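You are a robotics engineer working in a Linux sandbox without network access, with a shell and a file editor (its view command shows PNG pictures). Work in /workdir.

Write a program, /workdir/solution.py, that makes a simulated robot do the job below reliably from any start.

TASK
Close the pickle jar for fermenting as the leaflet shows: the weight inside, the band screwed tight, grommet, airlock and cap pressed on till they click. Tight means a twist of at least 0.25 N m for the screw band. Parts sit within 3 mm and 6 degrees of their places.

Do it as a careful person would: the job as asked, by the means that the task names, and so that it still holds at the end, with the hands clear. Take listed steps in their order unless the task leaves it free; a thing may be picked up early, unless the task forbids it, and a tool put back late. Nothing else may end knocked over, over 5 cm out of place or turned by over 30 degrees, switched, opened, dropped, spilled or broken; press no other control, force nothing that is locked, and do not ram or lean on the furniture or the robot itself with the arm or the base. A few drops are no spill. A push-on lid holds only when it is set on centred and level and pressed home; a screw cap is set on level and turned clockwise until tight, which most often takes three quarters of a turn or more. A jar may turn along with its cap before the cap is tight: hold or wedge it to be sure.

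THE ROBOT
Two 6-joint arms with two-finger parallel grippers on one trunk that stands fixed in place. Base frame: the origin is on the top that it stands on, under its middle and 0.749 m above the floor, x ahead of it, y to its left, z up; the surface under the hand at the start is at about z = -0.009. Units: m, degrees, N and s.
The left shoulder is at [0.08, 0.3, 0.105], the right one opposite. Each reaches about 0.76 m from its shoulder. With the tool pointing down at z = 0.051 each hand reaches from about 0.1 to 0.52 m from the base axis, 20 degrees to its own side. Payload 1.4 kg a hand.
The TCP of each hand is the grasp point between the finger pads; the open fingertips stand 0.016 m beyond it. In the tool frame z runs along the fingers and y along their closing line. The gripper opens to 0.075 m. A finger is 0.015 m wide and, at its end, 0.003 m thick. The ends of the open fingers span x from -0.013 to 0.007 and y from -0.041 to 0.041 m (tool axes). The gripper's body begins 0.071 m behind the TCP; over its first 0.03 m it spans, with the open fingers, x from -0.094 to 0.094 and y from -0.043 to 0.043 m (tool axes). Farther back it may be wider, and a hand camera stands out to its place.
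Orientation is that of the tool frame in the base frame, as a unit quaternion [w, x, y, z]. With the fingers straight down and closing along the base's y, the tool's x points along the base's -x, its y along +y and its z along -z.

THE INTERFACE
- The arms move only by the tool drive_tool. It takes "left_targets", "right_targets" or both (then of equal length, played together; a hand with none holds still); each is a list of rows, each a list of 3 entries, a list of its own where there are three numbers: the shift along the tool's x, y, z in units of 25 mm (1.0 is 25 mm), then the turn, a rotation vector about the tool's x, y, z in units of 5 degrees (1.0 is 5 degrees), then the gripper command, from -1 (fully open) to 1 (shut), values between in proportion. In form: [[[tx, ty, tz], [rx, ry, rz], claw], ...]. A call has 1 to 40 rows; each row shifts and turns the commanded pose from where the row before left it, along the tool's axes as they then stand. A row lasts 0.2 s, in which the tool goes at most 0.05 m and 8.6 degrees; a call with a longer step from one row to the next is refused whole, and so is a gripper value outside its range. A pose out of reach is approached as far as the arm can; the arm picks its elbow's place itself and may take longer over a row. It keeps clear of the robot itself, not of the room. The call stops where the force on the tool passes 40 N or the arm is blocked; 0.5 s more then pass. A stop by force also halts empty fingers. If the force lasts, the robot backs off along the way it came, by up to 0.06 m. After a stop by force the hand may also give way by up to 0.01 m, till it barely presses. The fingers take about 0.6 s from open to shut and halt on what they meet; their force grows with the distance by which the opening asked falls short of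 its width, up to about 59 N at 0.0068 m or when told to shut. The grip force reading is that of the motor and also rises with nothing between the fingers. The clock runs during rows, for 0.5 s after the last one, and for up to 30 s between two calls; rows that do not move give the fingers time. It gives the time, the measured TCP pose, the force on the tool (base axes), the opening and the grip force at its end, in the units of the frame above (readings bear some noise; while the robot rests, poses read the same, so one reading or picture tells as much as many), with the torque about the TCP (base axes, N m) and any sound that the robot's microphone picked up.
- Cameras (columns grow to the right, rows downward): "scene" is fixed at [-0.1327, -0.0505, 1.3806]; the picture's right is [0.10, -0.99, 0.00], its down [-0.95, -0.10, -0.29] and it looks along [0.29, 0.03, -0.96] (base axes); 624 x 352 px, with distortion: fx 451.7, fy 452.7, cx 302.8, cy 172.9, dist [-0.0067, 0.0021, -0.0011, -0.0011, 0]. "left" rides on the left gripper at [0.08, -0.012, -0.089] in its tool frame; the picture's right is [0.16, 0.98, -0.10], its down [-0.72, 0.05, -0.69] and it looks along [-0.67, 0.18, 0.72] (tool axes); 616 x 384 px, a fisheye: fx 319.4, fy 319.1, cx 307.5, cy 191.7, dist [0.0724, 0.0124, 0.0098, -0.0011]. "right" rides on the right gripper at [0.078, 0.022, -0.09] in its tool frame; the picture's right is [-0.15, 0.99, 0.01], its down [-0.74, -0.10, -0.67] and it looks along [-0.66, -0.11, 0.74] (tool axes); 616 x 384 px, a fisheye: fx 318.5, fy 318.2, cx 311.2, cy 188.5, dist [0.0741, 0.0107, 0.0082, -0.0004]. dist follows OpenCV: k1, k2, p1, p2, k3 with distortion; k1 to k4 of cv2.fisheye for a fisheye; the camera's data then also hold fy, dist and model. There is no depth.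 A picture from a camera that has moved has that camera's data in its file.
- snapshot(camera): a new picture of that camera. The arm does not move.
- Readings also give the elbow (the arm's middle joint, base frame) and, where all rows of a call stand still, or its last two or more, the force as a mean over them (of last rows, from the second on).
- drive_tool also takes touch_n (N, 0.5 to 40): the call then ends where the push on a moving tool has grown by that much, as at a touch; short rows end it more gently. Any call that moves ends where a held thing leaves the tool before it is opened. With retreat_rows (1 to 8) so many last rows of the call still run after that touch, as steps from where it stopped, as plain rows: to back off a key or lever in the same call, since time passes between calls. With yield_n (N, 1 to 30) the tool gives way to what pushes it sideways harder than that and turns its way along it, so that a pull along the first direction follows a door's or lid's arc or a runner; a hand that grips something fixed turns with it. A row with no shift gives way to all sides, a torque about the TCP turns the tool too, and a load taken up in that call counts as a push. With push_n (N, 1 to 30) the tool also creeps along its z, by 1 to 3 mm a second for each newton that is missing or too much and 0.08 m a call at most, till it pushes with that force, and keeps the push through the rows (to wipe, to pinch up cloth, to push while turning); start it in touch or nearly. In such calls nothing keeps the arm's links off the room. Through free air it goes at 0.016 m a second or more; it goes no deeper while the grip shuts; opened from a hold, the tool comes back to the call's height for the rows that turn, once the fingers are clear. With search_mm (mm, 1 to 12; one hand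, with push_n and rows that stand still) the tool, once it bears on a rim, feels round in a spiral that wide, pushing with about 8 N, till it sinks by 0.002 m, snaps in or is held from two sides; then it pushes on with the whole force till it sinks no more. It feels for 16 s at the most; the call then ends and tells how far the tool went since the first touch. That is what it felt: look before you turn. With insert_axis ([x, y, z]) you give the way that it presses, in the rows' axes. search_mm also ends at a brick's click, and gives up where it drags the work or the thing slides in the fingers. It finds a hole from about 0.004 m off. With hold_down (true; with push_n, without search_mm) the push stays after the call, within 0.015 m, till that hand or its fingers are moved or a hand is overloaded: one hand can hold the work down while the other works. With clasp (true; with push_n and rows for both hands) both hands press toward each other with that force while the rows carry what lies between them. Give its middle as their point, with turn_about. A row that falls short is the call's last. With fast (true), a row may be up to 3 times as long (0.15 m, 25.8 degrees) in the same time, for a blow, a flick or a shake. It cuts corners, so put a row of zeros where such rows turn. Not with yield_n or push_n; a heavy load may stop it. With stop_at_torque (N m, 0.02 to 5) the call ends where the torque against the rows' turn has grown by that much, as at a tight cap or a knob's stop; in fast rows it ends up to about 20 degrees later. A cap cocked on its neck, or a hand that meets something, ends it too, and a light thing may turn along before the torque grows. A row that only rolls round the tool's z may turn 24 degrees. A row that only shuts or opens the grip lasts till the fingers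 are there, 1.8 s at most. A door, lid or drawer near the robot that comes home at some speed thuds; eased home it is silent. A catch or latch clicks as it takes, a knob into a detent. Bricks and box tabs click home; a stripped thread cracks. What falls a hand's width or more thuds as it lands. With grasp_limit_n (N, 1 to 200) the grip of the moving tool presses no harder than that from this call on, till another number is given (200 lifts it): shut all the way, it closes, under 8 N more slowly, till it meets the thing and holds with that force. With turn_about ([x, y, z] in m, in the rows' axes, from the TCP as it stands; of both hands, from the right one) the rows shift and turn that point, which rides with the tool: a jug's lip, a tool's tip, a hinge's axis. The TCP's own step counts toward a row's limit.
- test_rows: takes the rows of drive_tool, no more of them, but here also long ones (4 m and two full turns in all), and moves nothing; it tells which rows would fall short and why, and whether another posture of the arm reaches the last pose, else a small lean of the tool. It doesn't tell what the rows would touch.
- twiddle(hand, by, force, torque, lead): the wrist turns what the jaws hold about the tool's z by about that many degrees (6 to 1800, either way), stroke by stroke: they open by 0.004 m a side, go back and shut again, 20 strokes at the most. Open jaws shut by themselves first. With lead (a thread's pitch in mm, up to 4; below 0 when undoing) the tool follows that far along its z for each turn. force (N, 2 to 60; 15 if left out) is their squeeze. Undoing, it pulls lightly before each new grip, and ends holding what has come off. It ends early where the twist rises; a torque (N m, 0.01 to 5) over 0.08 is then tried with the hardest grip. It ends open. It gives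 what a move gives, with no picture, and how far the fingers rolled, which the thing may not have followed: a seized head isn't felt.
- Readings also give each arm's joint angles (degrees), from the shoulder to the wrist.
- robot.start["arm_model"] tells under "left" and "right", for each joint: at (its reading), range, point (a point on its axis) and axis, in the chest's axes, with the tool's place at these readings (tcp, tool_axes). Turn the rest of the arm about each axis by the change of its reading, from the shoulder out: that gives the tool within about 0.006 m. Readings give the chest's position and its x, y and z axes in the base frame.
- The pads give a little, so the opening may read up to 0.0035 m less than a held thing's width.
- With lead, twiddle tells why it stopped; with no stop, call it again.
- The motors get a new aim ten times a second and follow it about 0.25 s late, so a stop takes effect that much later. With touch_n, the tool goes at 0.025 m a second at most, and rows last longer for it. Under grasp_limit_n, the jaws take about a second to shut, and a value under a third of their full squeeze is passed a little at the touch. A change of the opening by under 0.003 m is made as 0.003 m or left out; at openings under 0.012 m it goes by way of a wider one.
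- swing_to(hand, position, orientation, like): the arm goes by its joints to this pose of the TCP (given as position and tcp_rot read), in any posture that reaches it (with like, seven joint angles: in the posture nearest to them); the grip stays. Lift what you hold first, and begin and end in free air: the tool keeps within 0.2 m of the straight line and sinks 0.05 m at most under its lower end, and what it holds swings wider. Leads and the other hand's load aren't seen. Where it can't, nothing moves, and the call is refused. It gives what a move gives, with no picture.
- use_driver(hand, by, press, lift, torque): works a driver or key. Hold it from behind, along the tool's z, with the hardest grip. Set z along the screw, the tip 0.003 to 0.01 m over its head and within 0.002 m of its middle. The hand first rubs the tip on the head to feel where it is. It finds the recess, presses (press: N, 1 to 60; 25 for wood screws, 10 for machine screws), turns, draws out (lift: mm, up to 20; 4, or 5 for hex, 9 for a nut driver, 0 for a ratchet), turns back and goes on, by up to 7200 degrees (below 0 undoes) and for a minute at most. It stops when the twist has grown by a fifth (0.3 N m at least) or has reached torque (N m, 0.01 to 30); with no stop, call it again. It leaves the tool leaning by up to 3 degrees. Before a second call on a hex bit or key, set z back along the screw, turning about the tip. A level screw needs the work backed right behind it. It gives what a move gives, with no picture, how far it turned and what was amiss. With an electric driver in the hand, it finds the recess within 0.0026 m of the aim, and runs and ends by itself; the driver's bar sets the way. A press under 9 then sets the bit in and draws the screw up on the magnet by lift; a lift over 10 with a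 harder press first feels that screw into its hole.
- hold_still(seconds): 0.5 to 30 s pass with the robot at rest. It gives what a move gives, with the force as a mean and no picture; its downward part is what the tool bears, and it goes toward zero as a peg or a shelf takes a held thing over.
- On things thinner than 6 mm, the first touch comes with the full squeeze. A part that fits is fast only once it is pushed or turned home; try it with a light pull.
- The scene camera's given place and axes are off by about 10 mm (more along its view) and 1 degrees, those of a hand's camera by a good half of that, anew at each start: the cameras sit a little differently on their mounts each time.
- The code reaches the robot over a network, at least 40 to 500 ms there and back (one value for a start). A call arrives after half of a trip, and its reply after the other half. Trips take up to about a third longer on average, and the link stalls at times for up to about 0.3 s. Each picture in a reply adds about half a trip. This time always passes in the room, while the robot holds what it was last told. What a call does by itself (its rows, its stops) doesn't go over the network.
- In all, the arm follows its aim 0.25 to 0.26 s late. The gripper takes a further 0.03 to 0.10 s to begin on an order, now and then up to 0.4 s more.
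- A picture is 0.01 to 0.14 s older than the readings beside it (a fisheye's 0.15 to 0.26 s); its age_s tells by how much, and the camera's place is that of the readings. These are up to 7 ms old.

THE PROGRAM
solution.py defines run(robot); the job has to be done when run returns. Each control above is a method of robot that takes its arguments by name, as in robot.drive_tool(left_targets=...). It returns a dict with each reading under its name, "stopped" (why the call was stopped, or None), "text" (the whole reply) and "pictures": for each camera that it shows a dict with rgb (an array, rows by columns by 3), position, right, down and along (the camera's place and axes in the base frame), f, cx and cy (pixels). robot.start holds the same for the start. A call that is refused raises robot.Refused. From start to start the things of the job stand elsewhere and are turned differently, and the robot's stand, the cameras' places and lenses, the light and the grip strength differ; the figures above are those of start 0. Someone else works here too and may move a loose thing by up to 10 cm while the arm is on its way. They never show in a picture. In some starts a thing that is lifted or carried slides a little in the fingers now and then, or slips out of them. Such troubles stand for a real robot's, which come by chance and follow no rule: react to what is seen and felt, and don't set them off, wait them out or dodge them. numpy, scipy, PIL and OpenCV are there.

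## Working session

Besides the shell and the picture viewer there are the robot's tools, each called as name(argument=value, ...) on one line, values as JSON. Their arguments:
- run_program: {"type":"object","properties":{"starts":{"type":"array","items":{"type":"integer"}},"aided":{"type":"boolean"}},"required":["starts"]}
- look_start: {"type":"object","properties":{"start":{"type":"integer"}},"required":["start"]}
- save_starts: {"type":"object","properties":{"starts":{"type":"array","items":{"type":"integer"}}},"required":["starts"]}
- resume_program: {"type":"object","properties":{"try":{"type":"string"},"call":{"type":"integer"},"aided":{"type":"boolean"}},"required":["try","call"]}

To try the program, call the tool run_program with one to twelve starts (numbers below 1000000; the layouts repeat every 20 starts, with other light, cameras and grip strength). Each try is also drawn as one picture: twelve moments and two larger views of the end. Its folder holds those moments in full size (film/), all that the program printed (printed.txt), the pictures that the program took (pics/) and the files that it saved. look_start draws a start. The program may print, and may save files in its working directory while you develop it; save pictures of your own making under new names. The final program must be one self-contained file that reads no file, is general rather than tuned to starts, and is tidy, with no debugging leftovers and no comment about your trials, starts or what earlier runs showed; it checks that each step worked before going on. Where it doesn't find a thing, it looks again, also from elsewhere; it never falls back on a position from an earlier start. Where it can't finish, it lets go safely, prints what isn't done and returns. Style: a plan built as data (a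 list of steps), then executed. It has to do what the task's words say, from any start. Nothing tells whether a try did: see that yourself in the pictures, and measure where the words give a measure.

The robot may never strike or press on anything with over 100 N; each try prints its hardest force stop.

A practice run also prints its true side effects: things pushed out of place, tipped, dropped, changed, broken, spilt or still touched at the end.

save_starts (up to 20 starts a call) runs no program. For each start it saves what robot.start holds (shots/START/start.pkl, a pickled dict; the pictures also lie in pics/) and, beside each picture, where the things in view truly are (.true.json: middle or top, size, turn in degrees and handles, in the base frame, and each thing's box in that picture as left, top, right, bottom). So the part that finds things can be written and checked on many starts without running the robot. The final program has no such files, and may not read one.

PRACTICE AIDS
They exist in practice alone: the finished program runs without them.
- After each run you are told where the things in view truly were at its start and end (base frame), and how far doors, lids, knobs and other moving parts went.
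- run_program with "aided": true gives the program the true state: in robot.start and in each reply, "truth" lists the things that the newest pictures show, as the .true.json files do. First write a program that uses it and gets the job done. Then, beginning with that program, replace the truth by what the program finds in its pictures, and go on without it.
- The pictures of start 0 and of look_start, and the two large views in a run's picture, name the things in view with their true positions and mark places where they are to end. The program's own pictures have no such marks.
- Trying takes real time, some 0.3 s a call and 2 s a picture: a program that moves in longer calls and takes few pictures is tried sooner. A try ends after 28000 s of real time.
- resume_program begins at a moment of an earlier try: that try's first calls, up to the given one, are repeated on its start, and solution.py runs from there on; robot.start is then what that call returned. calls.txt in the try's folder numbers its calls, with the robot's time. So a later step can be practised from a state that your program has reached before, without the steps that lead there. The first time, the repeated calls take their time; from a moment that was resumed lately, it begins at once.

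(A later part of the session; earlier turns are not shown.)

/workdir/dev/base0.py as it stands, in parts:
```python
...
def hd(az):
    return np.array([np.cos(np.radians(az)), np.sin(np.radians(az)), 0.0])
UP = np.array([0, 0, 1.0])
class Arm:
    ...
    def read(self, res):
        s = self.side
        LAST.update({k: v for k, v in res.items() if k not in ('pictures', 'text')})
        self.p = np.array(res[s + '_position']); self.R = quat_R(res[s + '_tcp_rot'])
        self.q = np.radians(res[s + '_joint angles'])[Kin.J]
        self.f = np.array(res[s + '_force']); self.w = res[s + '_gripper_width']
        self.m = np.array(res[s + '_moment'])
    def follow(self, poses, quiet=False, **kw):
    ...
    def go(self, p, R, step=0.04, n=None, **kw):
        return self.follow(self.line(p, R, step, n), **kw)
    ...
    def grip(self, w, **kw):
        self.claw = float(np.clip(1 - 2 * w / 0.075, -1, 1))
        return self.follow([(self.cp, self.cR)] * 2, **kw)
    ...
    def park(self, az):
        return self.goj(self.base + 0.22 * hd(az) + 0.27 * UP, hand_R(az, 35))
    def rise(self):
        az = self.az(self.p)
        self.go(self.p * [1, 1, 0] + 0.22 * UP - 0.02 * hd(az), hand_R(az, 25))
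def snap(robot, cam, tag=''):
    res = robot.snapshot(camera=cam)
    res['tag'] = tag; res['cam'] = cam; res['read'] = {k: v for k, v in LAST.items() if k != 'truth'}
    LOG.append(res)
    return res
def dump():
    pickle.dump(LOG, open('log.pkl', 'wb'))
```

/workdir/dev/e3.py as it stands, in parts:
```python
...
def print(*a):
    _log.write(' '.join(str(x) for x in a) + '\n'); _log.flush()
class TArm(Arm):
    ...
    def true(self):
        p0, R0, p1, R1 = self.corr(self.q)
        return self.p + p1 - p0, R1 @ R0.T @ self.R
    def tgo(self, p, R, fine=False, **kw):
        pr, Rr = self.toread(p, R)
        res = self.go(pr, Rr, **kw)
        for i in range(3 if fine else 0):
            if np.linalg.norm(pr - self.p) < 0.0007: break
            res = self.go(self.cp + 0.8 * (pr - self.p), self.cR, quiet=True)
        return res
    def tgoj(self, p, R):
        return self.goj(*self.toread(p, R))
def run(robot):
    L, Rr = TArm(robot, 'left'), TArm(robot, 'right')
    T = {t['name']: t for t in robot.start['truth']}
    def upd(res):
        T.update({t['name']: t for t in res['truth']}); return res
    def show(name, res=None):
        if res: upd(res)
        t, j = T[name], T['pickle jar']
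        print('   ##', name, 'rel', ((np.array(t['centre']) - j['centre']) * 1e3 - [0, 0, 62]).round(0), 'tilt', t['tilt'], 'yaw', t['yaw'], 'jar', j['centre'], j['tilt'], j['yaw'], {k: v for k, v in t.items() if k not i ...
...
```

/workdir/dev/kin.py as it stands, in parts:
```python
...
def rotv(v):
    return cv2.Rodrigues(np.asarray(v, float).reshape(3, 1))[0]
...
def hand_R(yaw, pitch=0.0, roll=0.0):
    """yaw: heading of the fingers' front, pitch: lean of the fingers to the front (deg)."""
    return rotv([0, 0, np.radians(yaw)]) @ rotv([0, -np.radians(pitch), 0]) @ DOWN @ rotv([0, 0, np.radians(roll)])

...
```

View /workdir/v/a.png

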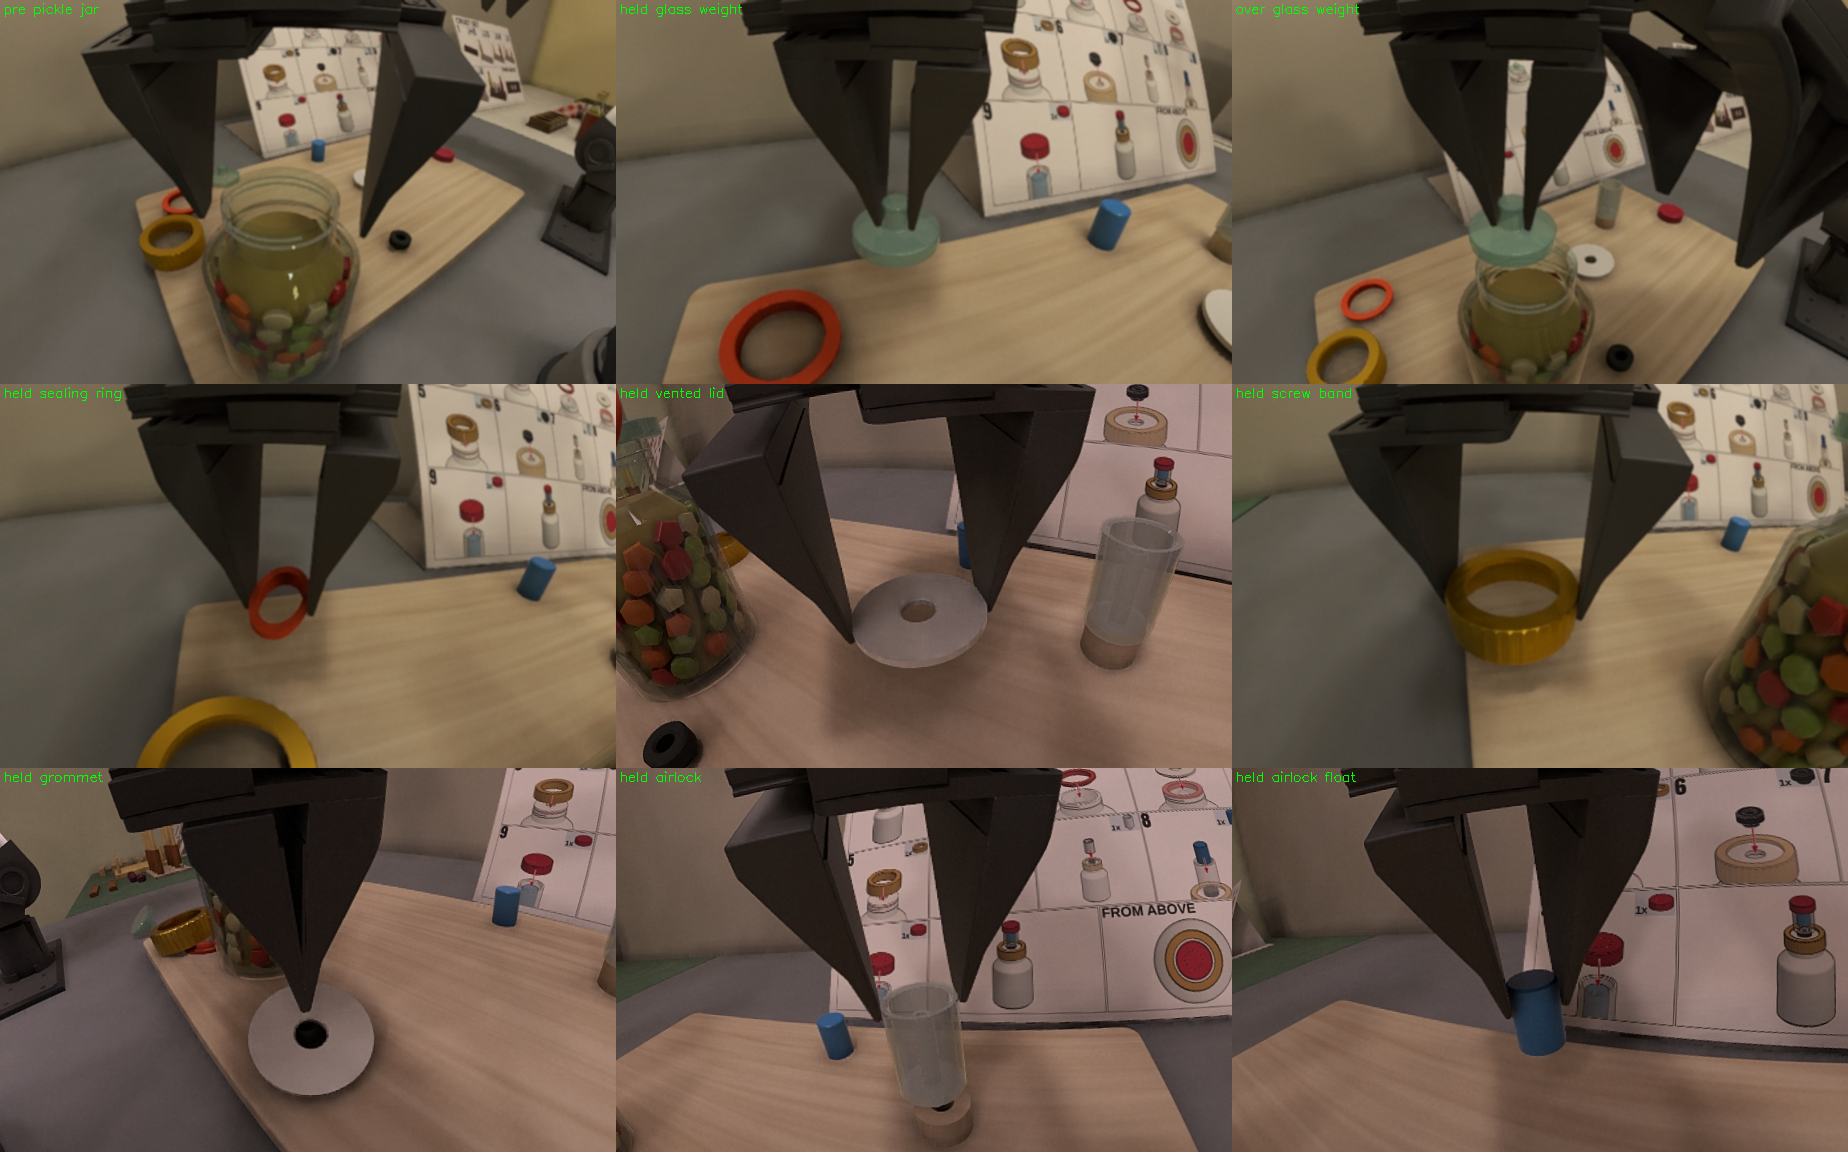

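View /workdir/v/b.png

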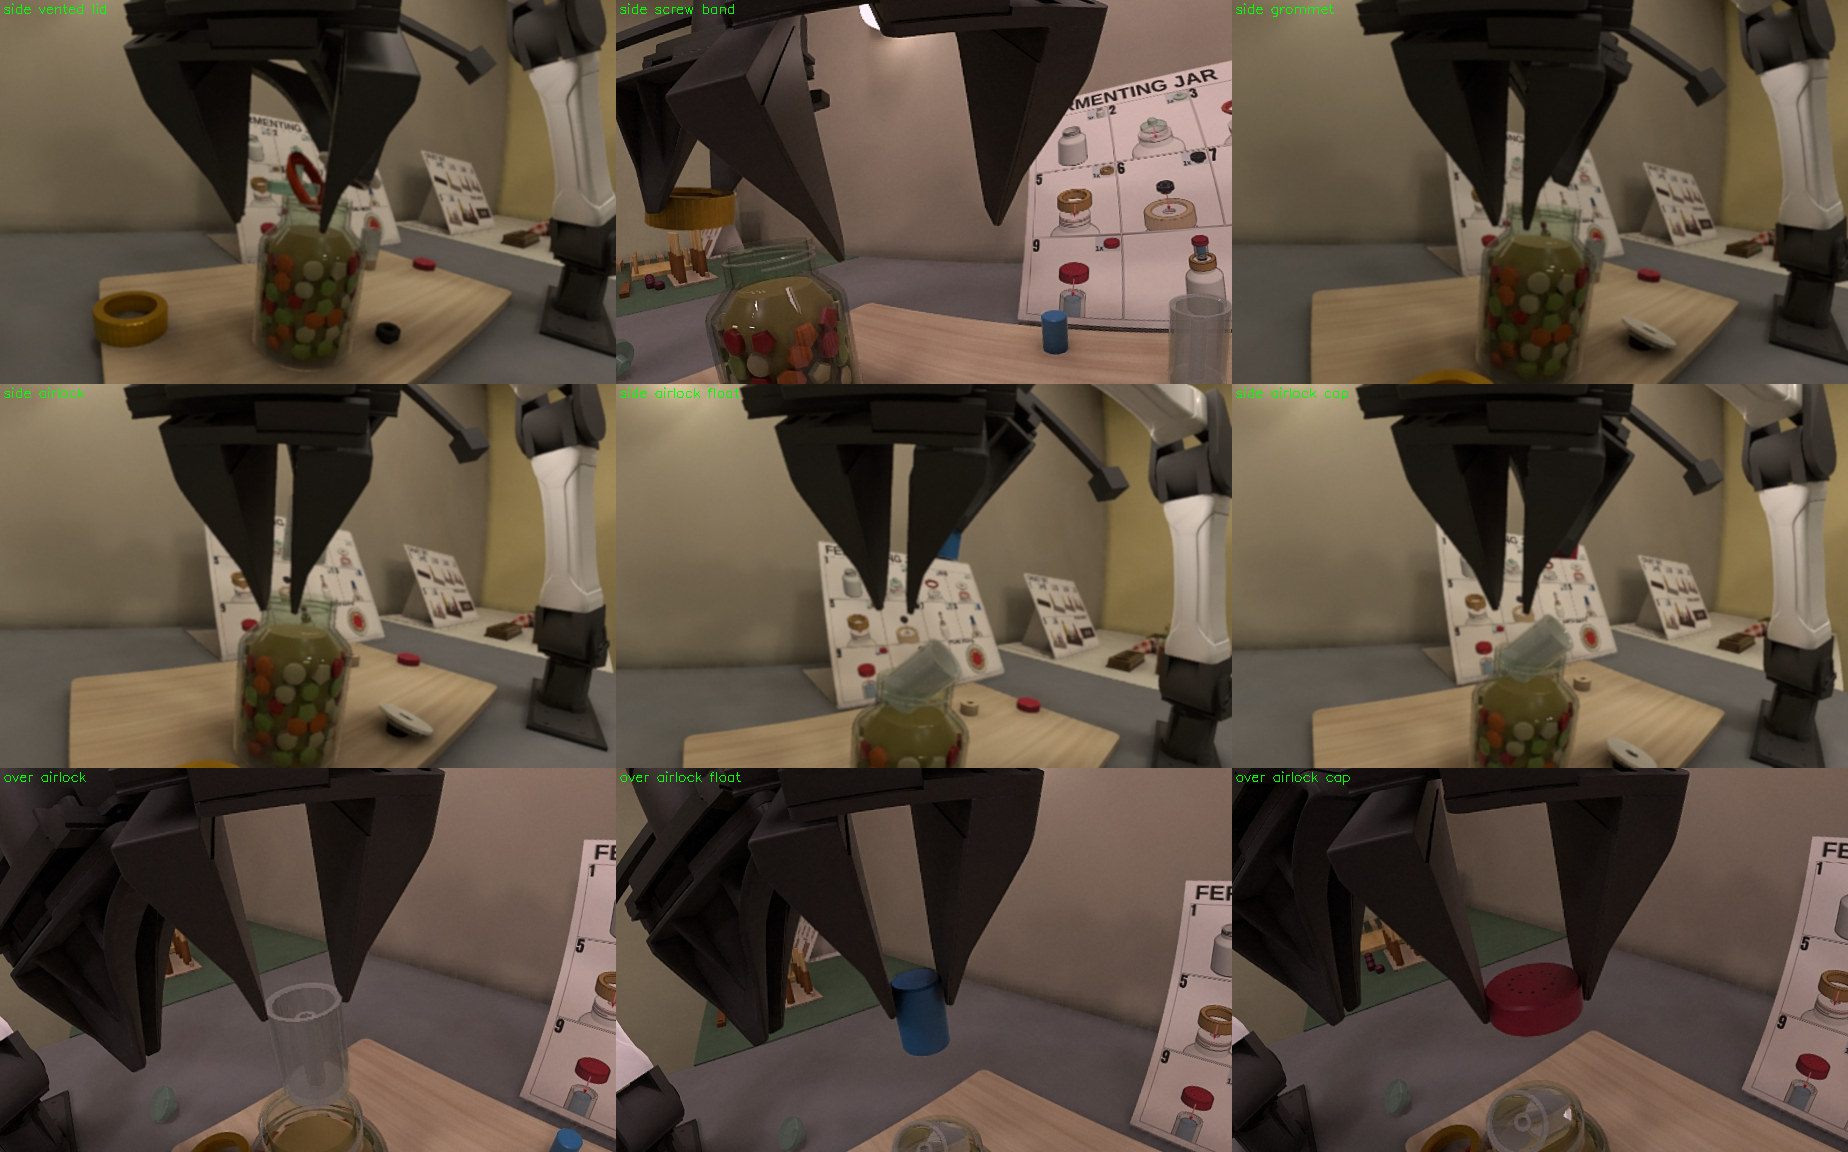

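```bash
cd /workdir/dev && python - <<'E'
s=open('e3.py').read()
open('tarm.py','w').write(s[:s.index('def run(robot)')])
E
cat > e4.py <<'E'
def run(robot):
    L, Rr = TArm(robot, 'left'), TArm(robot, 'right')
    T = {t['name']: t for t in robot.start['truth']}
    def upd(res):
        T.update({t['name']: t for t in res['truth']}); return res
    def show(name, res=None):
        if res: upd(res)
        t, j = T[name], T['pickle jar']
        print('   ##', name, 'rel', ((np.array(t['centre']) - j['centre'])[:2] * 1e3).round(0), 'foot', round((t['foot_top_z'][0]-j['foot_top_z'][1])*1e3), 'tilt', t['tilt'], 'yaw', t['yaw'], 'jar', j['centre'], j['tilt'], j['yaw'], {k: v for k, v in t.items() if k not in ('name', 'centre', 'size', 'yaw', 'tilt', 'foot_top_z')} or '')
    def tip(R): return R @ np.array([-0.001, 0, 0.016])
    def pick(A, name, h, pitch, w, force):
        t = T[name]; c = np.r_[t['centre'][:2], t['foot_top_z'][0]]; az = A.az(c); R = hand_R(az, pitch)
        p = c + h * UP - tip(R) + 0.001 * hd(az)
        print('=== pick', name, A.side)
        A.claw = 1 - 2 * w / 0.075
        A.tgoj(np.r_[p[:2], 0.21], hand_R(az, 27))
        A.tgo(p + 0.03 * UP, R, quiet=True); A.tgo(p + 0.008 * UP, R, True, step=0.01, quiet=True); A.tgo(p, R, True, step=0.004)
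        snap(robot, A.side, 'pre ' + name)
        show(name, A.grip(t['size'][0] - 0.004 if 'ring' in name else 0, grasp_limit_n=force))
        A.tgo(p + 0.03 * UP, R, step=0.01); show(name, snap(robot, A.side, 'held ' + name))
        if name != 'pickle jar': A.tgo(np.r_[p[:2], 0.21], hand_R(az, 27), quiet=True)
    try:
        for A in (L, Rr):
            A.rise(); A.park(A.s * 10)
        J = np.array([0.265, 0.035, 0])
        pick(L, 'pickle jar', 0.110, 15, 0.075, 40)
        R = hand_R(L.az(J), 15); z = T['pickling board']['foot_top_z'][0] + 0.015
        show('pickle jar', L.tgo(J + (z + 0.125) * UP - tip(R), R, step=0.01))
        show('pickle jar', L.go(L.cp - 0.018 * UP, L.cR, n=8))
        L.grip(0.075); L.rise(); show('pickle jar', L.park(10)); show('pickle jar', snap(robot, 'scene'))
        steps = [('glass weight', 0.014, 18, 0.04, 20, 0.0, 0.03, 0), ('sealing ring', 0.0045, 15, 0.072, 20, 0.0, 0.005, 0), ('vented lid', 0.005, 15, 0.072, 15, 0.003, 0.006, 0), ('screw band', 0.008, 12, 0.075, 40, 0.006, 0.015, 0),
                 ('grommet', 0.008, 20, 0.045, 20, 0.006, 0.006, 25), ('airlock', 0.045, 28, 0.06, 30, 0.014, 0.013, 25), ('airlock float', 0.022, 28, 0.045, 10, 0.06, 0.02, 0), ('airlock cap', 0.004, 25, 0.06, 25, 0.06, 0.009, 25)]
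        for name, h, pitch, w, force, entry, depth, push in steps:
            A, B = (L, Rr) if T[name]['centre'][1] > 0.02 else (Rr, L)
            pick(A, name, h, pitch, w, force)
            j = T['pickle jar']; J = np.r_[j['centre'][:2], j['foot_top_z'][1]]
            az = A.az(J); R = hand_R(az, pitch); p = J + (entry + h) * UP - tip(R)
            A.tgoj(np.r_[(p - 0.06 * hd(az))[:2], 0.25], hand_R(az, 33))
            A.tgo(p + 0.025 * UP, hand_R(az, pitch + 5)); show(name, A.tgo(p + 0.012 * UP, R))
            bz = B.az(J) + B.s * 14
            B.claw = -1
            B.tgoj(B.base + (np.linalg.norm((J - B.base)[:2]) - 0.11) * hd(bz) + (J[2] + entry - 0.02) * UP, hand_R(bz, 45)); show(name, snap(robot, B.side, 'side ' + name))
            for i in range(5):
                e = (np.array(T['pickle jar']['centre']) - T[name]['centre']) * [1, 1, 0]
                if abs(e).max() > 0.03: return
                if i and abs(e).max() < 0.0005: break
                show(name, A.go(A.cp + 0.8 * e - 0.006 * UP * (i == 0), A.cR))
            snap(robot, A.side, 'over ' + name)
            for i in range(int((depth + 0.012) / 0.003)):
                show(name, A.go(A.cp - 0.003 * UP, A.cR))
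                if A.f[2] > 9: break
            axis = (A.true()[1].T @ -UP).tolist()
            if push:
                show(name, A.go(A.cp, A.cR, n=10, push_n=push, search_mm=3, insert_axis=axis))
            snap(robot, A.side, 'down ' + name); snap(robot, B.side, 'watchdown ' + name)
            if name == 'screw band':
                B.park(B.s * 10)
                def turn(deg, **kw):
                    tp, tR = A.true(); c = A.cp + A.cR @ tR.T @ (np.array(T[name]['centre']) - tp); ax = A.cR @ tR.T @ UP
                    n = int(np.ceil(abs(deg) / 5)); Q = [rotv(ax * np.radians(deg) * i / n) for i in range(1, n + 1)]
                    show(name, A.follow([(c + q @ (A.cp - c), q @ A.cR) for q in Q], **kw))
                for k in range(9):
                    for i in range(3 if k else 1):
                        turn(-20, push_n=8, insert_axis=axis, stop_at_torque=0.5)
                    A.grip(0.075)
                    j = T['pickle jar']; c = np.r_[j['centre'][:2], T[name]['foot_top_z'][0]]
                    for a in (-20, 0, 20, 35):
                        R = hand_R(az + a, pitch); A.tgo(c + h * UP - tip(R), R, a == 35, quiet=True)
                    show(name, A.grip(0))
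            show(name, A.grip(min(A.w + 0.012, 0.075)))
            A.go(A.cp + 0.025 * UP, A.cR @ rotv([0, -0.08, 0]), step=0.01)
            A.tgo(J + (entry + 0.04) * UP - 0.035 * hd(az) + (0.03 * UP if name == 'airlock' else 0), hand_R(az, max(pitch, 20)))
            show(name, snap(robot, A.side, 'after ' + name)); snap(robot, B.side, 'watchafter ' + name)
            B.park(B.s * 10)
            A.park(az); A.park(A.s * 10)
    finally:
        dump()
E
cat kin.py cal.py base0.py tarm.py e4.py > ../solution.py
```

```text
(no output)
```

run_program(starts=[1,3], aided=true)

```text
start 1: the program ran to its end; ended at 123 s after 86 calls; force stops 0; side effects: the hand isn't clear of pickle jar; picture: runs/006_start1/film.png
truly, at the start (base frame, m): pickle jar middle [0.296, 0.099, 0.07], turned 83.0 degrees; glass weight middle [0.449, 0.319, 0.02], turned -75.0 degrees; sealing ring middle [0.273, 0.254, 0.012], turned 104.0 degrees; vented lid middle [0.386, 0.144, 0.013], turned -142.0 degrees; airlock float middle [0.245, -0.146, 0.008], turned 49.0 degrees; screw band middle [0.251, 0.348, 0.018], turned -170.0 degrees; grommet middle [0.183, -0.078, 0.015], turned 115.0 degrees; airlock middle [0.373, 0.004, 0.042], turned -93.0 degrees; airlock cap middle [0.36, -0.094, 0.014], turned 46.0 degrees; pickling board middle [0.328, 0.127, 0.009], turned -93.0 degrees; pickling leaflet middle [0.584, -0.095, 0.126], turned -93.0 degrees
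truly, at the end (base frame, m): pickle jar middle [0.26, 0.042, 0.07], turned 71.0 degrees; glass weight middle [0.261, 0.041, 0.118], turned -131.0 degrees; sealing ring middle [0.275, 0.253, 0.012], turned 98.0 degrees; vented lid middle [0.386, 0.144, 0.013], turned -142.0 degrees; airlock float middle [0.245, -0.146, 0.008], turned 49.0 degrees; screw band middle [0.251, 0.348, 0.018], turned -170.0 degrees; grommet middle [0.183, -0.078, 0.015], turned 115.0 degrees; airlock middle [0.373, 0.004, 0.042], turned -93.0 degrees; airlock cap middle [0.36, -0.094, 0.014], turned 46.0 degrees; pickling board middle [0.328, 0.126, 0.009], turned -93.0 degrees; pickling leaflet middle [0.584, -0.095, 0.126], turned -93.0 degrees

start 3: the program ran to its end; ended at 102 s after 83 calls; force stops 0; side effects: the hand isn't clear of pickle jar; picture: runs/006_start3/film.png
truly, at the start (base frame, m): pickle jar middle [0.212, 0.128, 0.073], turned -126.0 degrees; glass weight middle [0.439, 0.057, 0.022], turned 24.0 degrees; sealing ring middle [0.416, 0.121, 0.015], turned 28.0 degrees; vented lid middle [0.31, -0.096, 0.015], turned -83.0 degrees; airlock float middle [0.409, -0.086, 0.026], turned -55.0 degrees; screw band middle [0.35, 0.158, 0.021], turned -111.0 degrees; grommet middle [0.216, -0.019, 0.018], turned -179.0 degrees; airlock middle [0.347, -0.177, 0.044], turned -95.0 degrees; airlock cap middle [0.29, -0.267, 0.017], turned -90.0 degrees; pickling leaflet middle [0.55, -0.255, 0.128], turned -97.0 degrees; pickling board middle [0.309, -0.053, 0.012], turned -95.0 degrees
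truly, at the end (base frame, m): pickle jar middle [0.262, 0.041, 0.073], turned -130.0 degrees; glass weight middle [0.261, 0.041, 0.12], turned 4.0 degrees; sealing ring middle [0.417, 0.119, 0.015], turned 25.0 degrees; vented lid middle [0.31, -0.096, 0.015], turned -83.0 degrees; airlock float middle [0.409, -0.086, 0.026], turned -55.0 degrees; screw band middle [0.35, 0.158, 0.021], turned -111.0 degrees; grommet middle [0.216, -0.019, 0.018], turned -179.0 degrees; airlock middle [0.347, -0.177, 0.044], turned -95.0 degrees; pickling board middle [0.309, -0.053, 0.012], turned -95.0 degrees; pickling leaflet middle [0.55, -0.255, 0.128], turned -97.0 degrees
```

```bash
cd /workdir && sed -n '/=== pick glass/,$p' runs/006_start3/log.txt | cut -c1-170 | sed 's/jar \[.*//' | tail -62
```

```text
   ## glass weight rel [176.  16.] foot -97 tilt 0 yaw 24.0 
left go [0.222 0.087 0.253] err [ 1.4  0.6 -0.3] [ 0.2  0.6 -0. ] F [ 2.  -1.5  1.6] M [-0.02  0.02 -0.03] w 0.0129 16.4 t 47.5 
left go [0.258 0.04  0.191] err [ 0.9  2.4 -0.3] [ 0.2  0.2 -0. ] F [-1.1  1.4 -0.5] M [0.09 0.02 0.05] w 0.0129 15.9 t 48.8 
left go [0.258 0.04  0.178] err [ 2.1 -0.1  0. ] [-0.3 -0.  -0.1] F [-3.2  3.6 -4.1] M [-0.03 -0.01 -0.01] w 0.0129 16.6 t 49.8 
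   ## glass weight rel [2. 2.] foot 12 tilt 0 yaw 5.0 
right go [ 0.253 -0.084  0.127] err [ 0.5  1.  -0.2] [-0.   0.  -0.1] F [-1.   0.9  1.8] M [-0.08  0.1  -0.06] w 0.075 0.0 t 52.2 
   ## glass weight rel [2. 2.] foot 12 tilt 0 yaw 5.0 
left go [0.257 0.038 0.172] err [ 0.8  0.2 -0.3] [ 0.1  0.2 -0.3] F [ 2.3 -1.5  1.6] M [ 0.03  0.03 -0.06] w 0.0129 16.5 t 53.5 
   ## glass weight rel [-1.  1.] foot 6 tilt 0 yaw 4.0 
left go [0.257 0.037 0.172] err [0.2 0.2 0.1] [-0.   0.2 -0.4] F [-1.9  2.5 -2.3] M [ 0.01  0.02 -0.09] w 0.0129 16.2 t 54.4 
   ## glass weight rel [-1.  0.] foot 7 tilt 0 yaw 4.0 
left go [0.258 0.037 0.172] err [-0.2  0.5  0.1] [-0.   0.2 -0.4] F [-2.   2.4 -1.4] M [ 0.    0.03 -0.02] w 0.0129 16.7 t 55.3 
   ## glass weight rel [-1.  0.] foot 7 tilt 0 yaw 4.0 
left go [0.259 0.037 0.172] err [-0.7 -0.   0.1] [-0.   0.2 -0.3] F [-0.3  0.6 -1.8] M [ 0.03  0.04 -0.03] w 0.0129 16.0 t 56.3 
   ## glass weight rel [ 0. -1.] foot 6 tilt 0 yaw 4.0 
left go [0.259 0.038 0.172] err [-0.5 -0.6  0.1] [-0.   0.2 -0.3] F [-0.6  0.1 -0.6] M [ 0.    0.04 -0.05] w 0.0129 16.7 t 57.2 
   ## glass weight rel [ 0. -1.] foot 6 tilt 0 yaw 4.0 
left go [0.259 0.038 0.169] err [-0.8 -0.5 -1.1] [ 0.2  0.4 -0.2] F [ 1.5 -1.6  1.6] M [ 0.01  0.03 -0.01] w 0.0129 16.3 t 58.4 
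   ## glass weight rel [-1.  0.] foot 2 tilt 0 yaw 4.0 
left go [0.259 0.038 0.166] err [-0.2 -0.  -1.3] [ 0.3  0.4 -0.2] F [ 0.6 -1.3  0.6] M [0.04 0.05 0.03] w 0.0129 16.4 t 59.4 
   ## glass weight rel [-1.  0.] foot -1 tilt 0 yaw 4.0 
left go [0.259 0.038 0.163] err [-0.3 -0.1 -1. ] [ 0.2  0.3 -0.1] F [ 1.8 -3.4  1.2] M [0.04 0.03 0.01] w 0.0129 16.6 t 60.2 
   ## glass weight rel [-1.  0.] foot -4 tilt 0 yaw 4.0 
left go [0.259 0.038 0.16 ] err [-0.7 -0.3 -1.1] [ 0.3  0.3 -0.2] F [ 2.2 -2.1  1.3] M [ 0.02  0.05 -0.01] w 0.0129 16.4 t 61.2 
   ## glass weight rel [-1.  0.] foot -7 tilt 0 yaw 4.0 
left go [0.259 0.038 0.157] err [-1.  -0.3 -1. ] [ 0.2  0.4 -0.3] F [ 2.1 -2.7  1.8] M [ 0.02  0.07 -0.02] w 0.0129 16.8 t 62.1 
   ## glass weight rel [-1.  0.] foot -10 tilt 0 yaw 4.0 
left go [0.259 0.038 0.154] err [-0.5 -0.3 -1.2] [ 0.3  0.3 -0.2] F [ 1.9 -3.7  1.5] M [ 0.01  0.04 -0.03] w 0.0129 16.3 t 63.0 
   ## glass weight rel [-1.  0.] foot -13 tilt 0 yaw 4.0 
left go [0.259 0.038 0.151] err [-0.8 -0.1 -1.2] [ 0.3  0.3 -0.2] F [ 2.5 -3.2  1.1] M [ 0.03  0.04 -0.03] w 0.0129 16.9 t 63.9 
   ## glass weight rel [-1.  0.] foot -16 tilt 0 yaw 4.0 
left go [0.259 0.038 0.148] err [-0.6 -0.2 -1.2] [ 0.3  0.3 -0.2] F [ 1.3 -2.4  1.6] M [0.   0.02 0.01] w 0.0129 16.0 t 64.8 
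   ## glass weight rel [-1.  0.] foot -19 tilt 0 yaw 4.0 
left go [0.259 0.038 0.145] err [-0.6  0.1 -1. ] [ 0.2  0.3 -0.1] F [ 1.8 -3.   1.4] M [0.01 0.02 0.  ] w 0.0129 17.0 t 65.8 
   ## glass weight rel [-1.  0.] foot -22 tilt 0 yaw 4.0 
left go [0.259 0.038 0.142] err [-0.3 -0.7 -0.9] [ 0.1  0.3 -0.2] F [ 1.6 -2.9  0.9] M [0.08 0.02 0.02] w 0.0129 15.9 t 66.7 
   ## glass weight rel [ 0. -1.] foot -25 tilt 0 yaw 4.0 
left go [0.259 0.038 0.139] err [-1.2 -0.1  0.2] [ 0.1  0.3 -0.2] F [ 2.5 -2.5  3. ] M [ 0.02  0.   -0.05] w 0.0129 16.3 t 67.5 
   ## glass weight rel [-1.  0.] foot -26 tilt 0 yaw 4.0 
left go [0.259 0.038 0.136] err [-1.3 -0.2  2.5] [-0.1  0.1 -0.2] F [ 0.4 -1.8 10.4] M [ 0.15  0.08 -0.05] w 0.0129 17.0 t 68.5 
   ## glass weight rel [-1.  0.] foot -26 tilt 0 yaw 4.0 
left go [0.259 0.038 0.136] err [-0.9  0.3  2.6] [-0.2  0.2 -0.2] F [ 0.   0.3 -0.7] M [ 0.01 -0.01 -0.01] w 0.0249 0.1 t 70.6 
   ## glass weight rel [-1.  0.] foot -26 tilt 0 yaw 4.0 
left go [0.259 0.038 0.161] err [ 0.4  0.1 -1.3] [ 0.1  0.2 -0.2] F [ 1.6 -3.   2.2] M [0.06 0.   0.07] w 0.0249 0.0 t 71.9 
left go [0.24  0.063 0.177] err [ 0.8 -1.7 -0.8] [-0.2  0.1 -0. ] F [-0.3  1.1 -1.7] M [-0.04 -0.02 -0.05] w 0.0249 0.1 t 72.8 
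   ## glass weight rel [-1.  0.] foot -26 tilt 0 yaw 4.0 
right go [ 0.277 -0.338  0.27 ] err [ 2.7  0.6 -1.8] [ 0.  -0.2  0.7] F [-0.4 -0.7 -0.9] M [-0.01 -0.07  0.04] w 0.075 0.1 t 75.7 
left go [0.195 0.126 0.27 ] err [ 0.2 -3.4 -0.6] [-0.3  0.2  0.2] F [-0.4 -0.6 -2.8] M [-0.05  0.01 -0.01] w 0.0249 0.1 t 77.2 
left go [0.277 0.338 0.27 ] err [-0.4 -1.1  0.2] [ 0.1  0.1 -0.6] F [ 0.1 -0.3 -1. ] M [0.01 0.01 0.  ] w 0.0249 0.1 t 79.6 
=== pick sealing ring left
left go [0.414 0.119 0.212] err [-1.7 -0.3 -0.3] [ 0.2  0.4 -0.1] F [-4.   1.6 -2.9] M [ 0.04  0.02 -0.05] w 0.0716 0.0 t 81.9 
left go [0.413 0.119 0.031] err [-0.1 -1.3  2.1] [-0.1  0.  -0.2] F [0.1 1.3 2.2] M [ 0.02  0.07 -0.01] w 0.0716 0.1 t 88.5 
left go [0.413 0.12  0.03 ] err [ 0.2 -1.   1.1] [-0.   0.2  0. ] F [ 0.1 -0.6 -0.1] M [-0.03  0.   -0.02] w 0.0479 0.7 t 92.1 
   ## sealing ring rel [154.  79.] foot -125 tilt 0 yaw 28.0 
left go [0.413 0.119 0.061] err [ 0.2 -0.9 -1.1] [ 0.   0.4 -0.2] F [-2.5  1.2 -2.4] M [-0.01 -0.02 -0.03] w 0.0479 0.0 t 93.6 
   ## sealing ring rel [155.  78.] foot -124 tilt 0 yaw 25.0 
left go [0.222 0.087 0.253] err [-0.6 -0.8 -0.3] [-0.1  0.1 -0.1] F [ 0.8 -2.3  2.7] M [0.03 0.03 0.04] w 0.0479 0.1 t 97.5 
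left go [0.259 0.039 0.182] err [-3.4 -0.2  0.9] [-0.1  0.  -0.3] F [-0.7  1.  -0.8] M [ 0.03  0.06 -0.02] w 0.0479 0.0 t 98.8 
left go [0.259 0.039 0.168] err [-1.9 -2.6  1.4] [-0.5 -0.3 -0.3] F [-1.9  3.4 -2.1] M [-0.06 -0.06 -0.06] w 0.0479 0.1 t 99.7 
   ## sealing ring rel [155.  78.] foot -124 tilt 0 yaw 25.0 
right go [ 0.253 -0.084  0.127] err [-1.7  0.6 -1.2] [-0.1  0.3 -0.2] F [2.1 1.1 1.8] M [-0.02  0.07 -0.01] w 0.075 0.1 t 102.0 
   ## sealing ring rel [155.  78.] foot -124 tilt 0 yaw 25.0 
```

```bash
cd /workdir/dev && python - <<'E'
s=open('e4.py').read()
s=s.replace("p = c + h * UP - tip(R) + 0.001 * hd(az)","p = c + h * UP - tip(R) + 0.001 * hd(az) + ('ring' in name) * 0.023 * R[:, 1]")
s=s.replace("t['size'][0] - 0.004 if 'ring' in name else 0","0")
s=s.replace("('sealing ring', 0.0045, 15, 0.072, 20,","('sealing ring', 0.0025, 15, 0.025, 15,")
s=s.replace("('vented lid', 0.005,","('vented lid', 0.0035,")
s=s.replace("p = J + (entry + h) * UP - tip(R)\n","p = J + (entry + h) * UP - tip(R) + ('ring' in name) * 0.023 * R[:, 1]\n")
open('e4.py','w').write(s)
E
cat kin.py cal.py base0.py tarm.py e4.py > ../solution.py
cat > lg.py <<'E'
import sys,re
L=open(sys.argv[1]).read().split('\n'); on=False; out=[]
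for l in L:
    if l.startswith('=== pick'): on=any(k in l for k in sys.argv[2:])
    if not on: continue
    l=re.sub(r'\s+',' ',l).replace('[ ','[').replace(' ]',']')
    if '##' in l: out[-1]+=' |'+re.sub(r'jar \[.*?\]','jar',l[l.index(' rel'):])
    else: out.append(re.sub(r'^(left|right) go ','',re.sub(r'(err \[.*?\]) \[.*?\]',r'\1',re.sub(r' t [\d.]+','',l)))[:420])
print('\n'.join(out))
E
```

```text
(no output)
```

run_program(starts=[1,3], aided=true)

```text
start 1: the program ran to its end; ended at 658 s after 449 calls; force stops 0; side effects: none; picture: runs/007_start1/film.png
truly, at the start (base frame, m): pickle jar middle [0.296, 0.099, 0.07], turned 83.0 degrees; glass weight middle [0.449, 0.319, 0.02], turned -75.0 degrees; sealing ring middle [0.273, 0.254, 0.012], turned 104.0 degrees; vented lid middle [0.386, 0.144, 0.013], turned -142.0 degrees; airlock float middle [0.245, -0.146, 0.008], turned 49.0 degrees; screw band middle [0.251, 0.348, 0.018], turned -170.0 degrees; grommet middle [0.183, -0.078, 0.015], turned 115.0 degrees; airlock middle [0.373, 0.004, 0.042], turned -93.0 degrees; airlock cap middle [0.36, -0.094, 0.014], turned 46.0 degrees; pickling board middle [0.328, 0.127, 0.009], turned -93.0 degrees; pickling leaflet middle [0.584, -0.095, 0.126], turned -93.0 degrees
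truly, at the end (base frame, m): pickle jar middle [0.262, 0.044, 0.07], turned 70.0 degrees; glass weight middle [0.262, 0.043, 0.118], turned -132.0 degrees; vented lid middle [0.262, 0.043, 0.134], turned -170.0 degrees; screw band middle [0.262, 0.044, 0.132], turned -6.0 degrees; grommet middle [0.262, 0.043, 0.141], turned 114.0 degrees; airlock middle [0.262, 0.043, 0.164], turned -76.0 degrees; airlock cap middle [0.262, 0.043, 0.191], turned 71.0 degrees; pickling board middle [0.328, 0.127, 0.009], turned -93.0 degrees; pickling leaflet middle [0.584, -0.095, 0.126], turned -93.0 degrees; vinegar cruet middle [0.124, -0.688, 0.065], turned -131.0 degrees

start 3: the program ran to its end; ended at 578 s after 453 calls; force stops 0; side effects: none; picture: runs/007_start3/film.png
truly, at the start (base frame, m): pickle jar middle [0.212, 0.128, 0.073], turned -126.0 degrees; glass weight middle [0.439, 0.057, 0.022], turned 24.0 degrees; sealing ring middle [0.416, 0.121, 0.015], turned 28.0 degrees; vented lid middle [0.31, -0.096, 0.015], turned -83.0 degrees; airlock float middle [0.409, -0.086, 0.026], turned -55.0 degrees; screw band middle [0.35, 0.158, 0.021], turned -111.0 degrees; grommet middle [0.216, -0.019, 0.018], turned -179.0 degrees; airlock middle [0.347, -0.177, 0.044], turned -95.0 degrees; airlock cap middle [0.29, -0.267, 0.017], turned -90.0 degrees; pickling leaflet middle [0.55, -0.255, 0.128], turned -97.0 degrees; pickling board middle [0.309, -0.053, 0.012], turned -95.0 degrees
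truly, at the end (base frame, m): pickle jar middle [0.233, 0.093, 0.073], turned -126.0 degrees; glass weight middle [0.235, 0.094, 0.12], turned 4.0 degrees; vented lid middle [0.233, 0.093, 0.136], turned -56.0 degrees; screw band middle [0.233, 0.093, 0.134], turned 96.0 degrees; grommet middle [0.233, 0.093, 0.142], turned -168.0 degrees; airlock middle [0.233, 0.093, 0.166], turned -51.0 degrees; airlock cap middle [0.233, 0.093, 0.194], turned -26.0 degrees; pickling leaflet middle [0.55, -0.255, 0.128], turned -97.0 degrees; pickling board middle [0.309, -0.053, 0.012], turned -95.0 degrees
```

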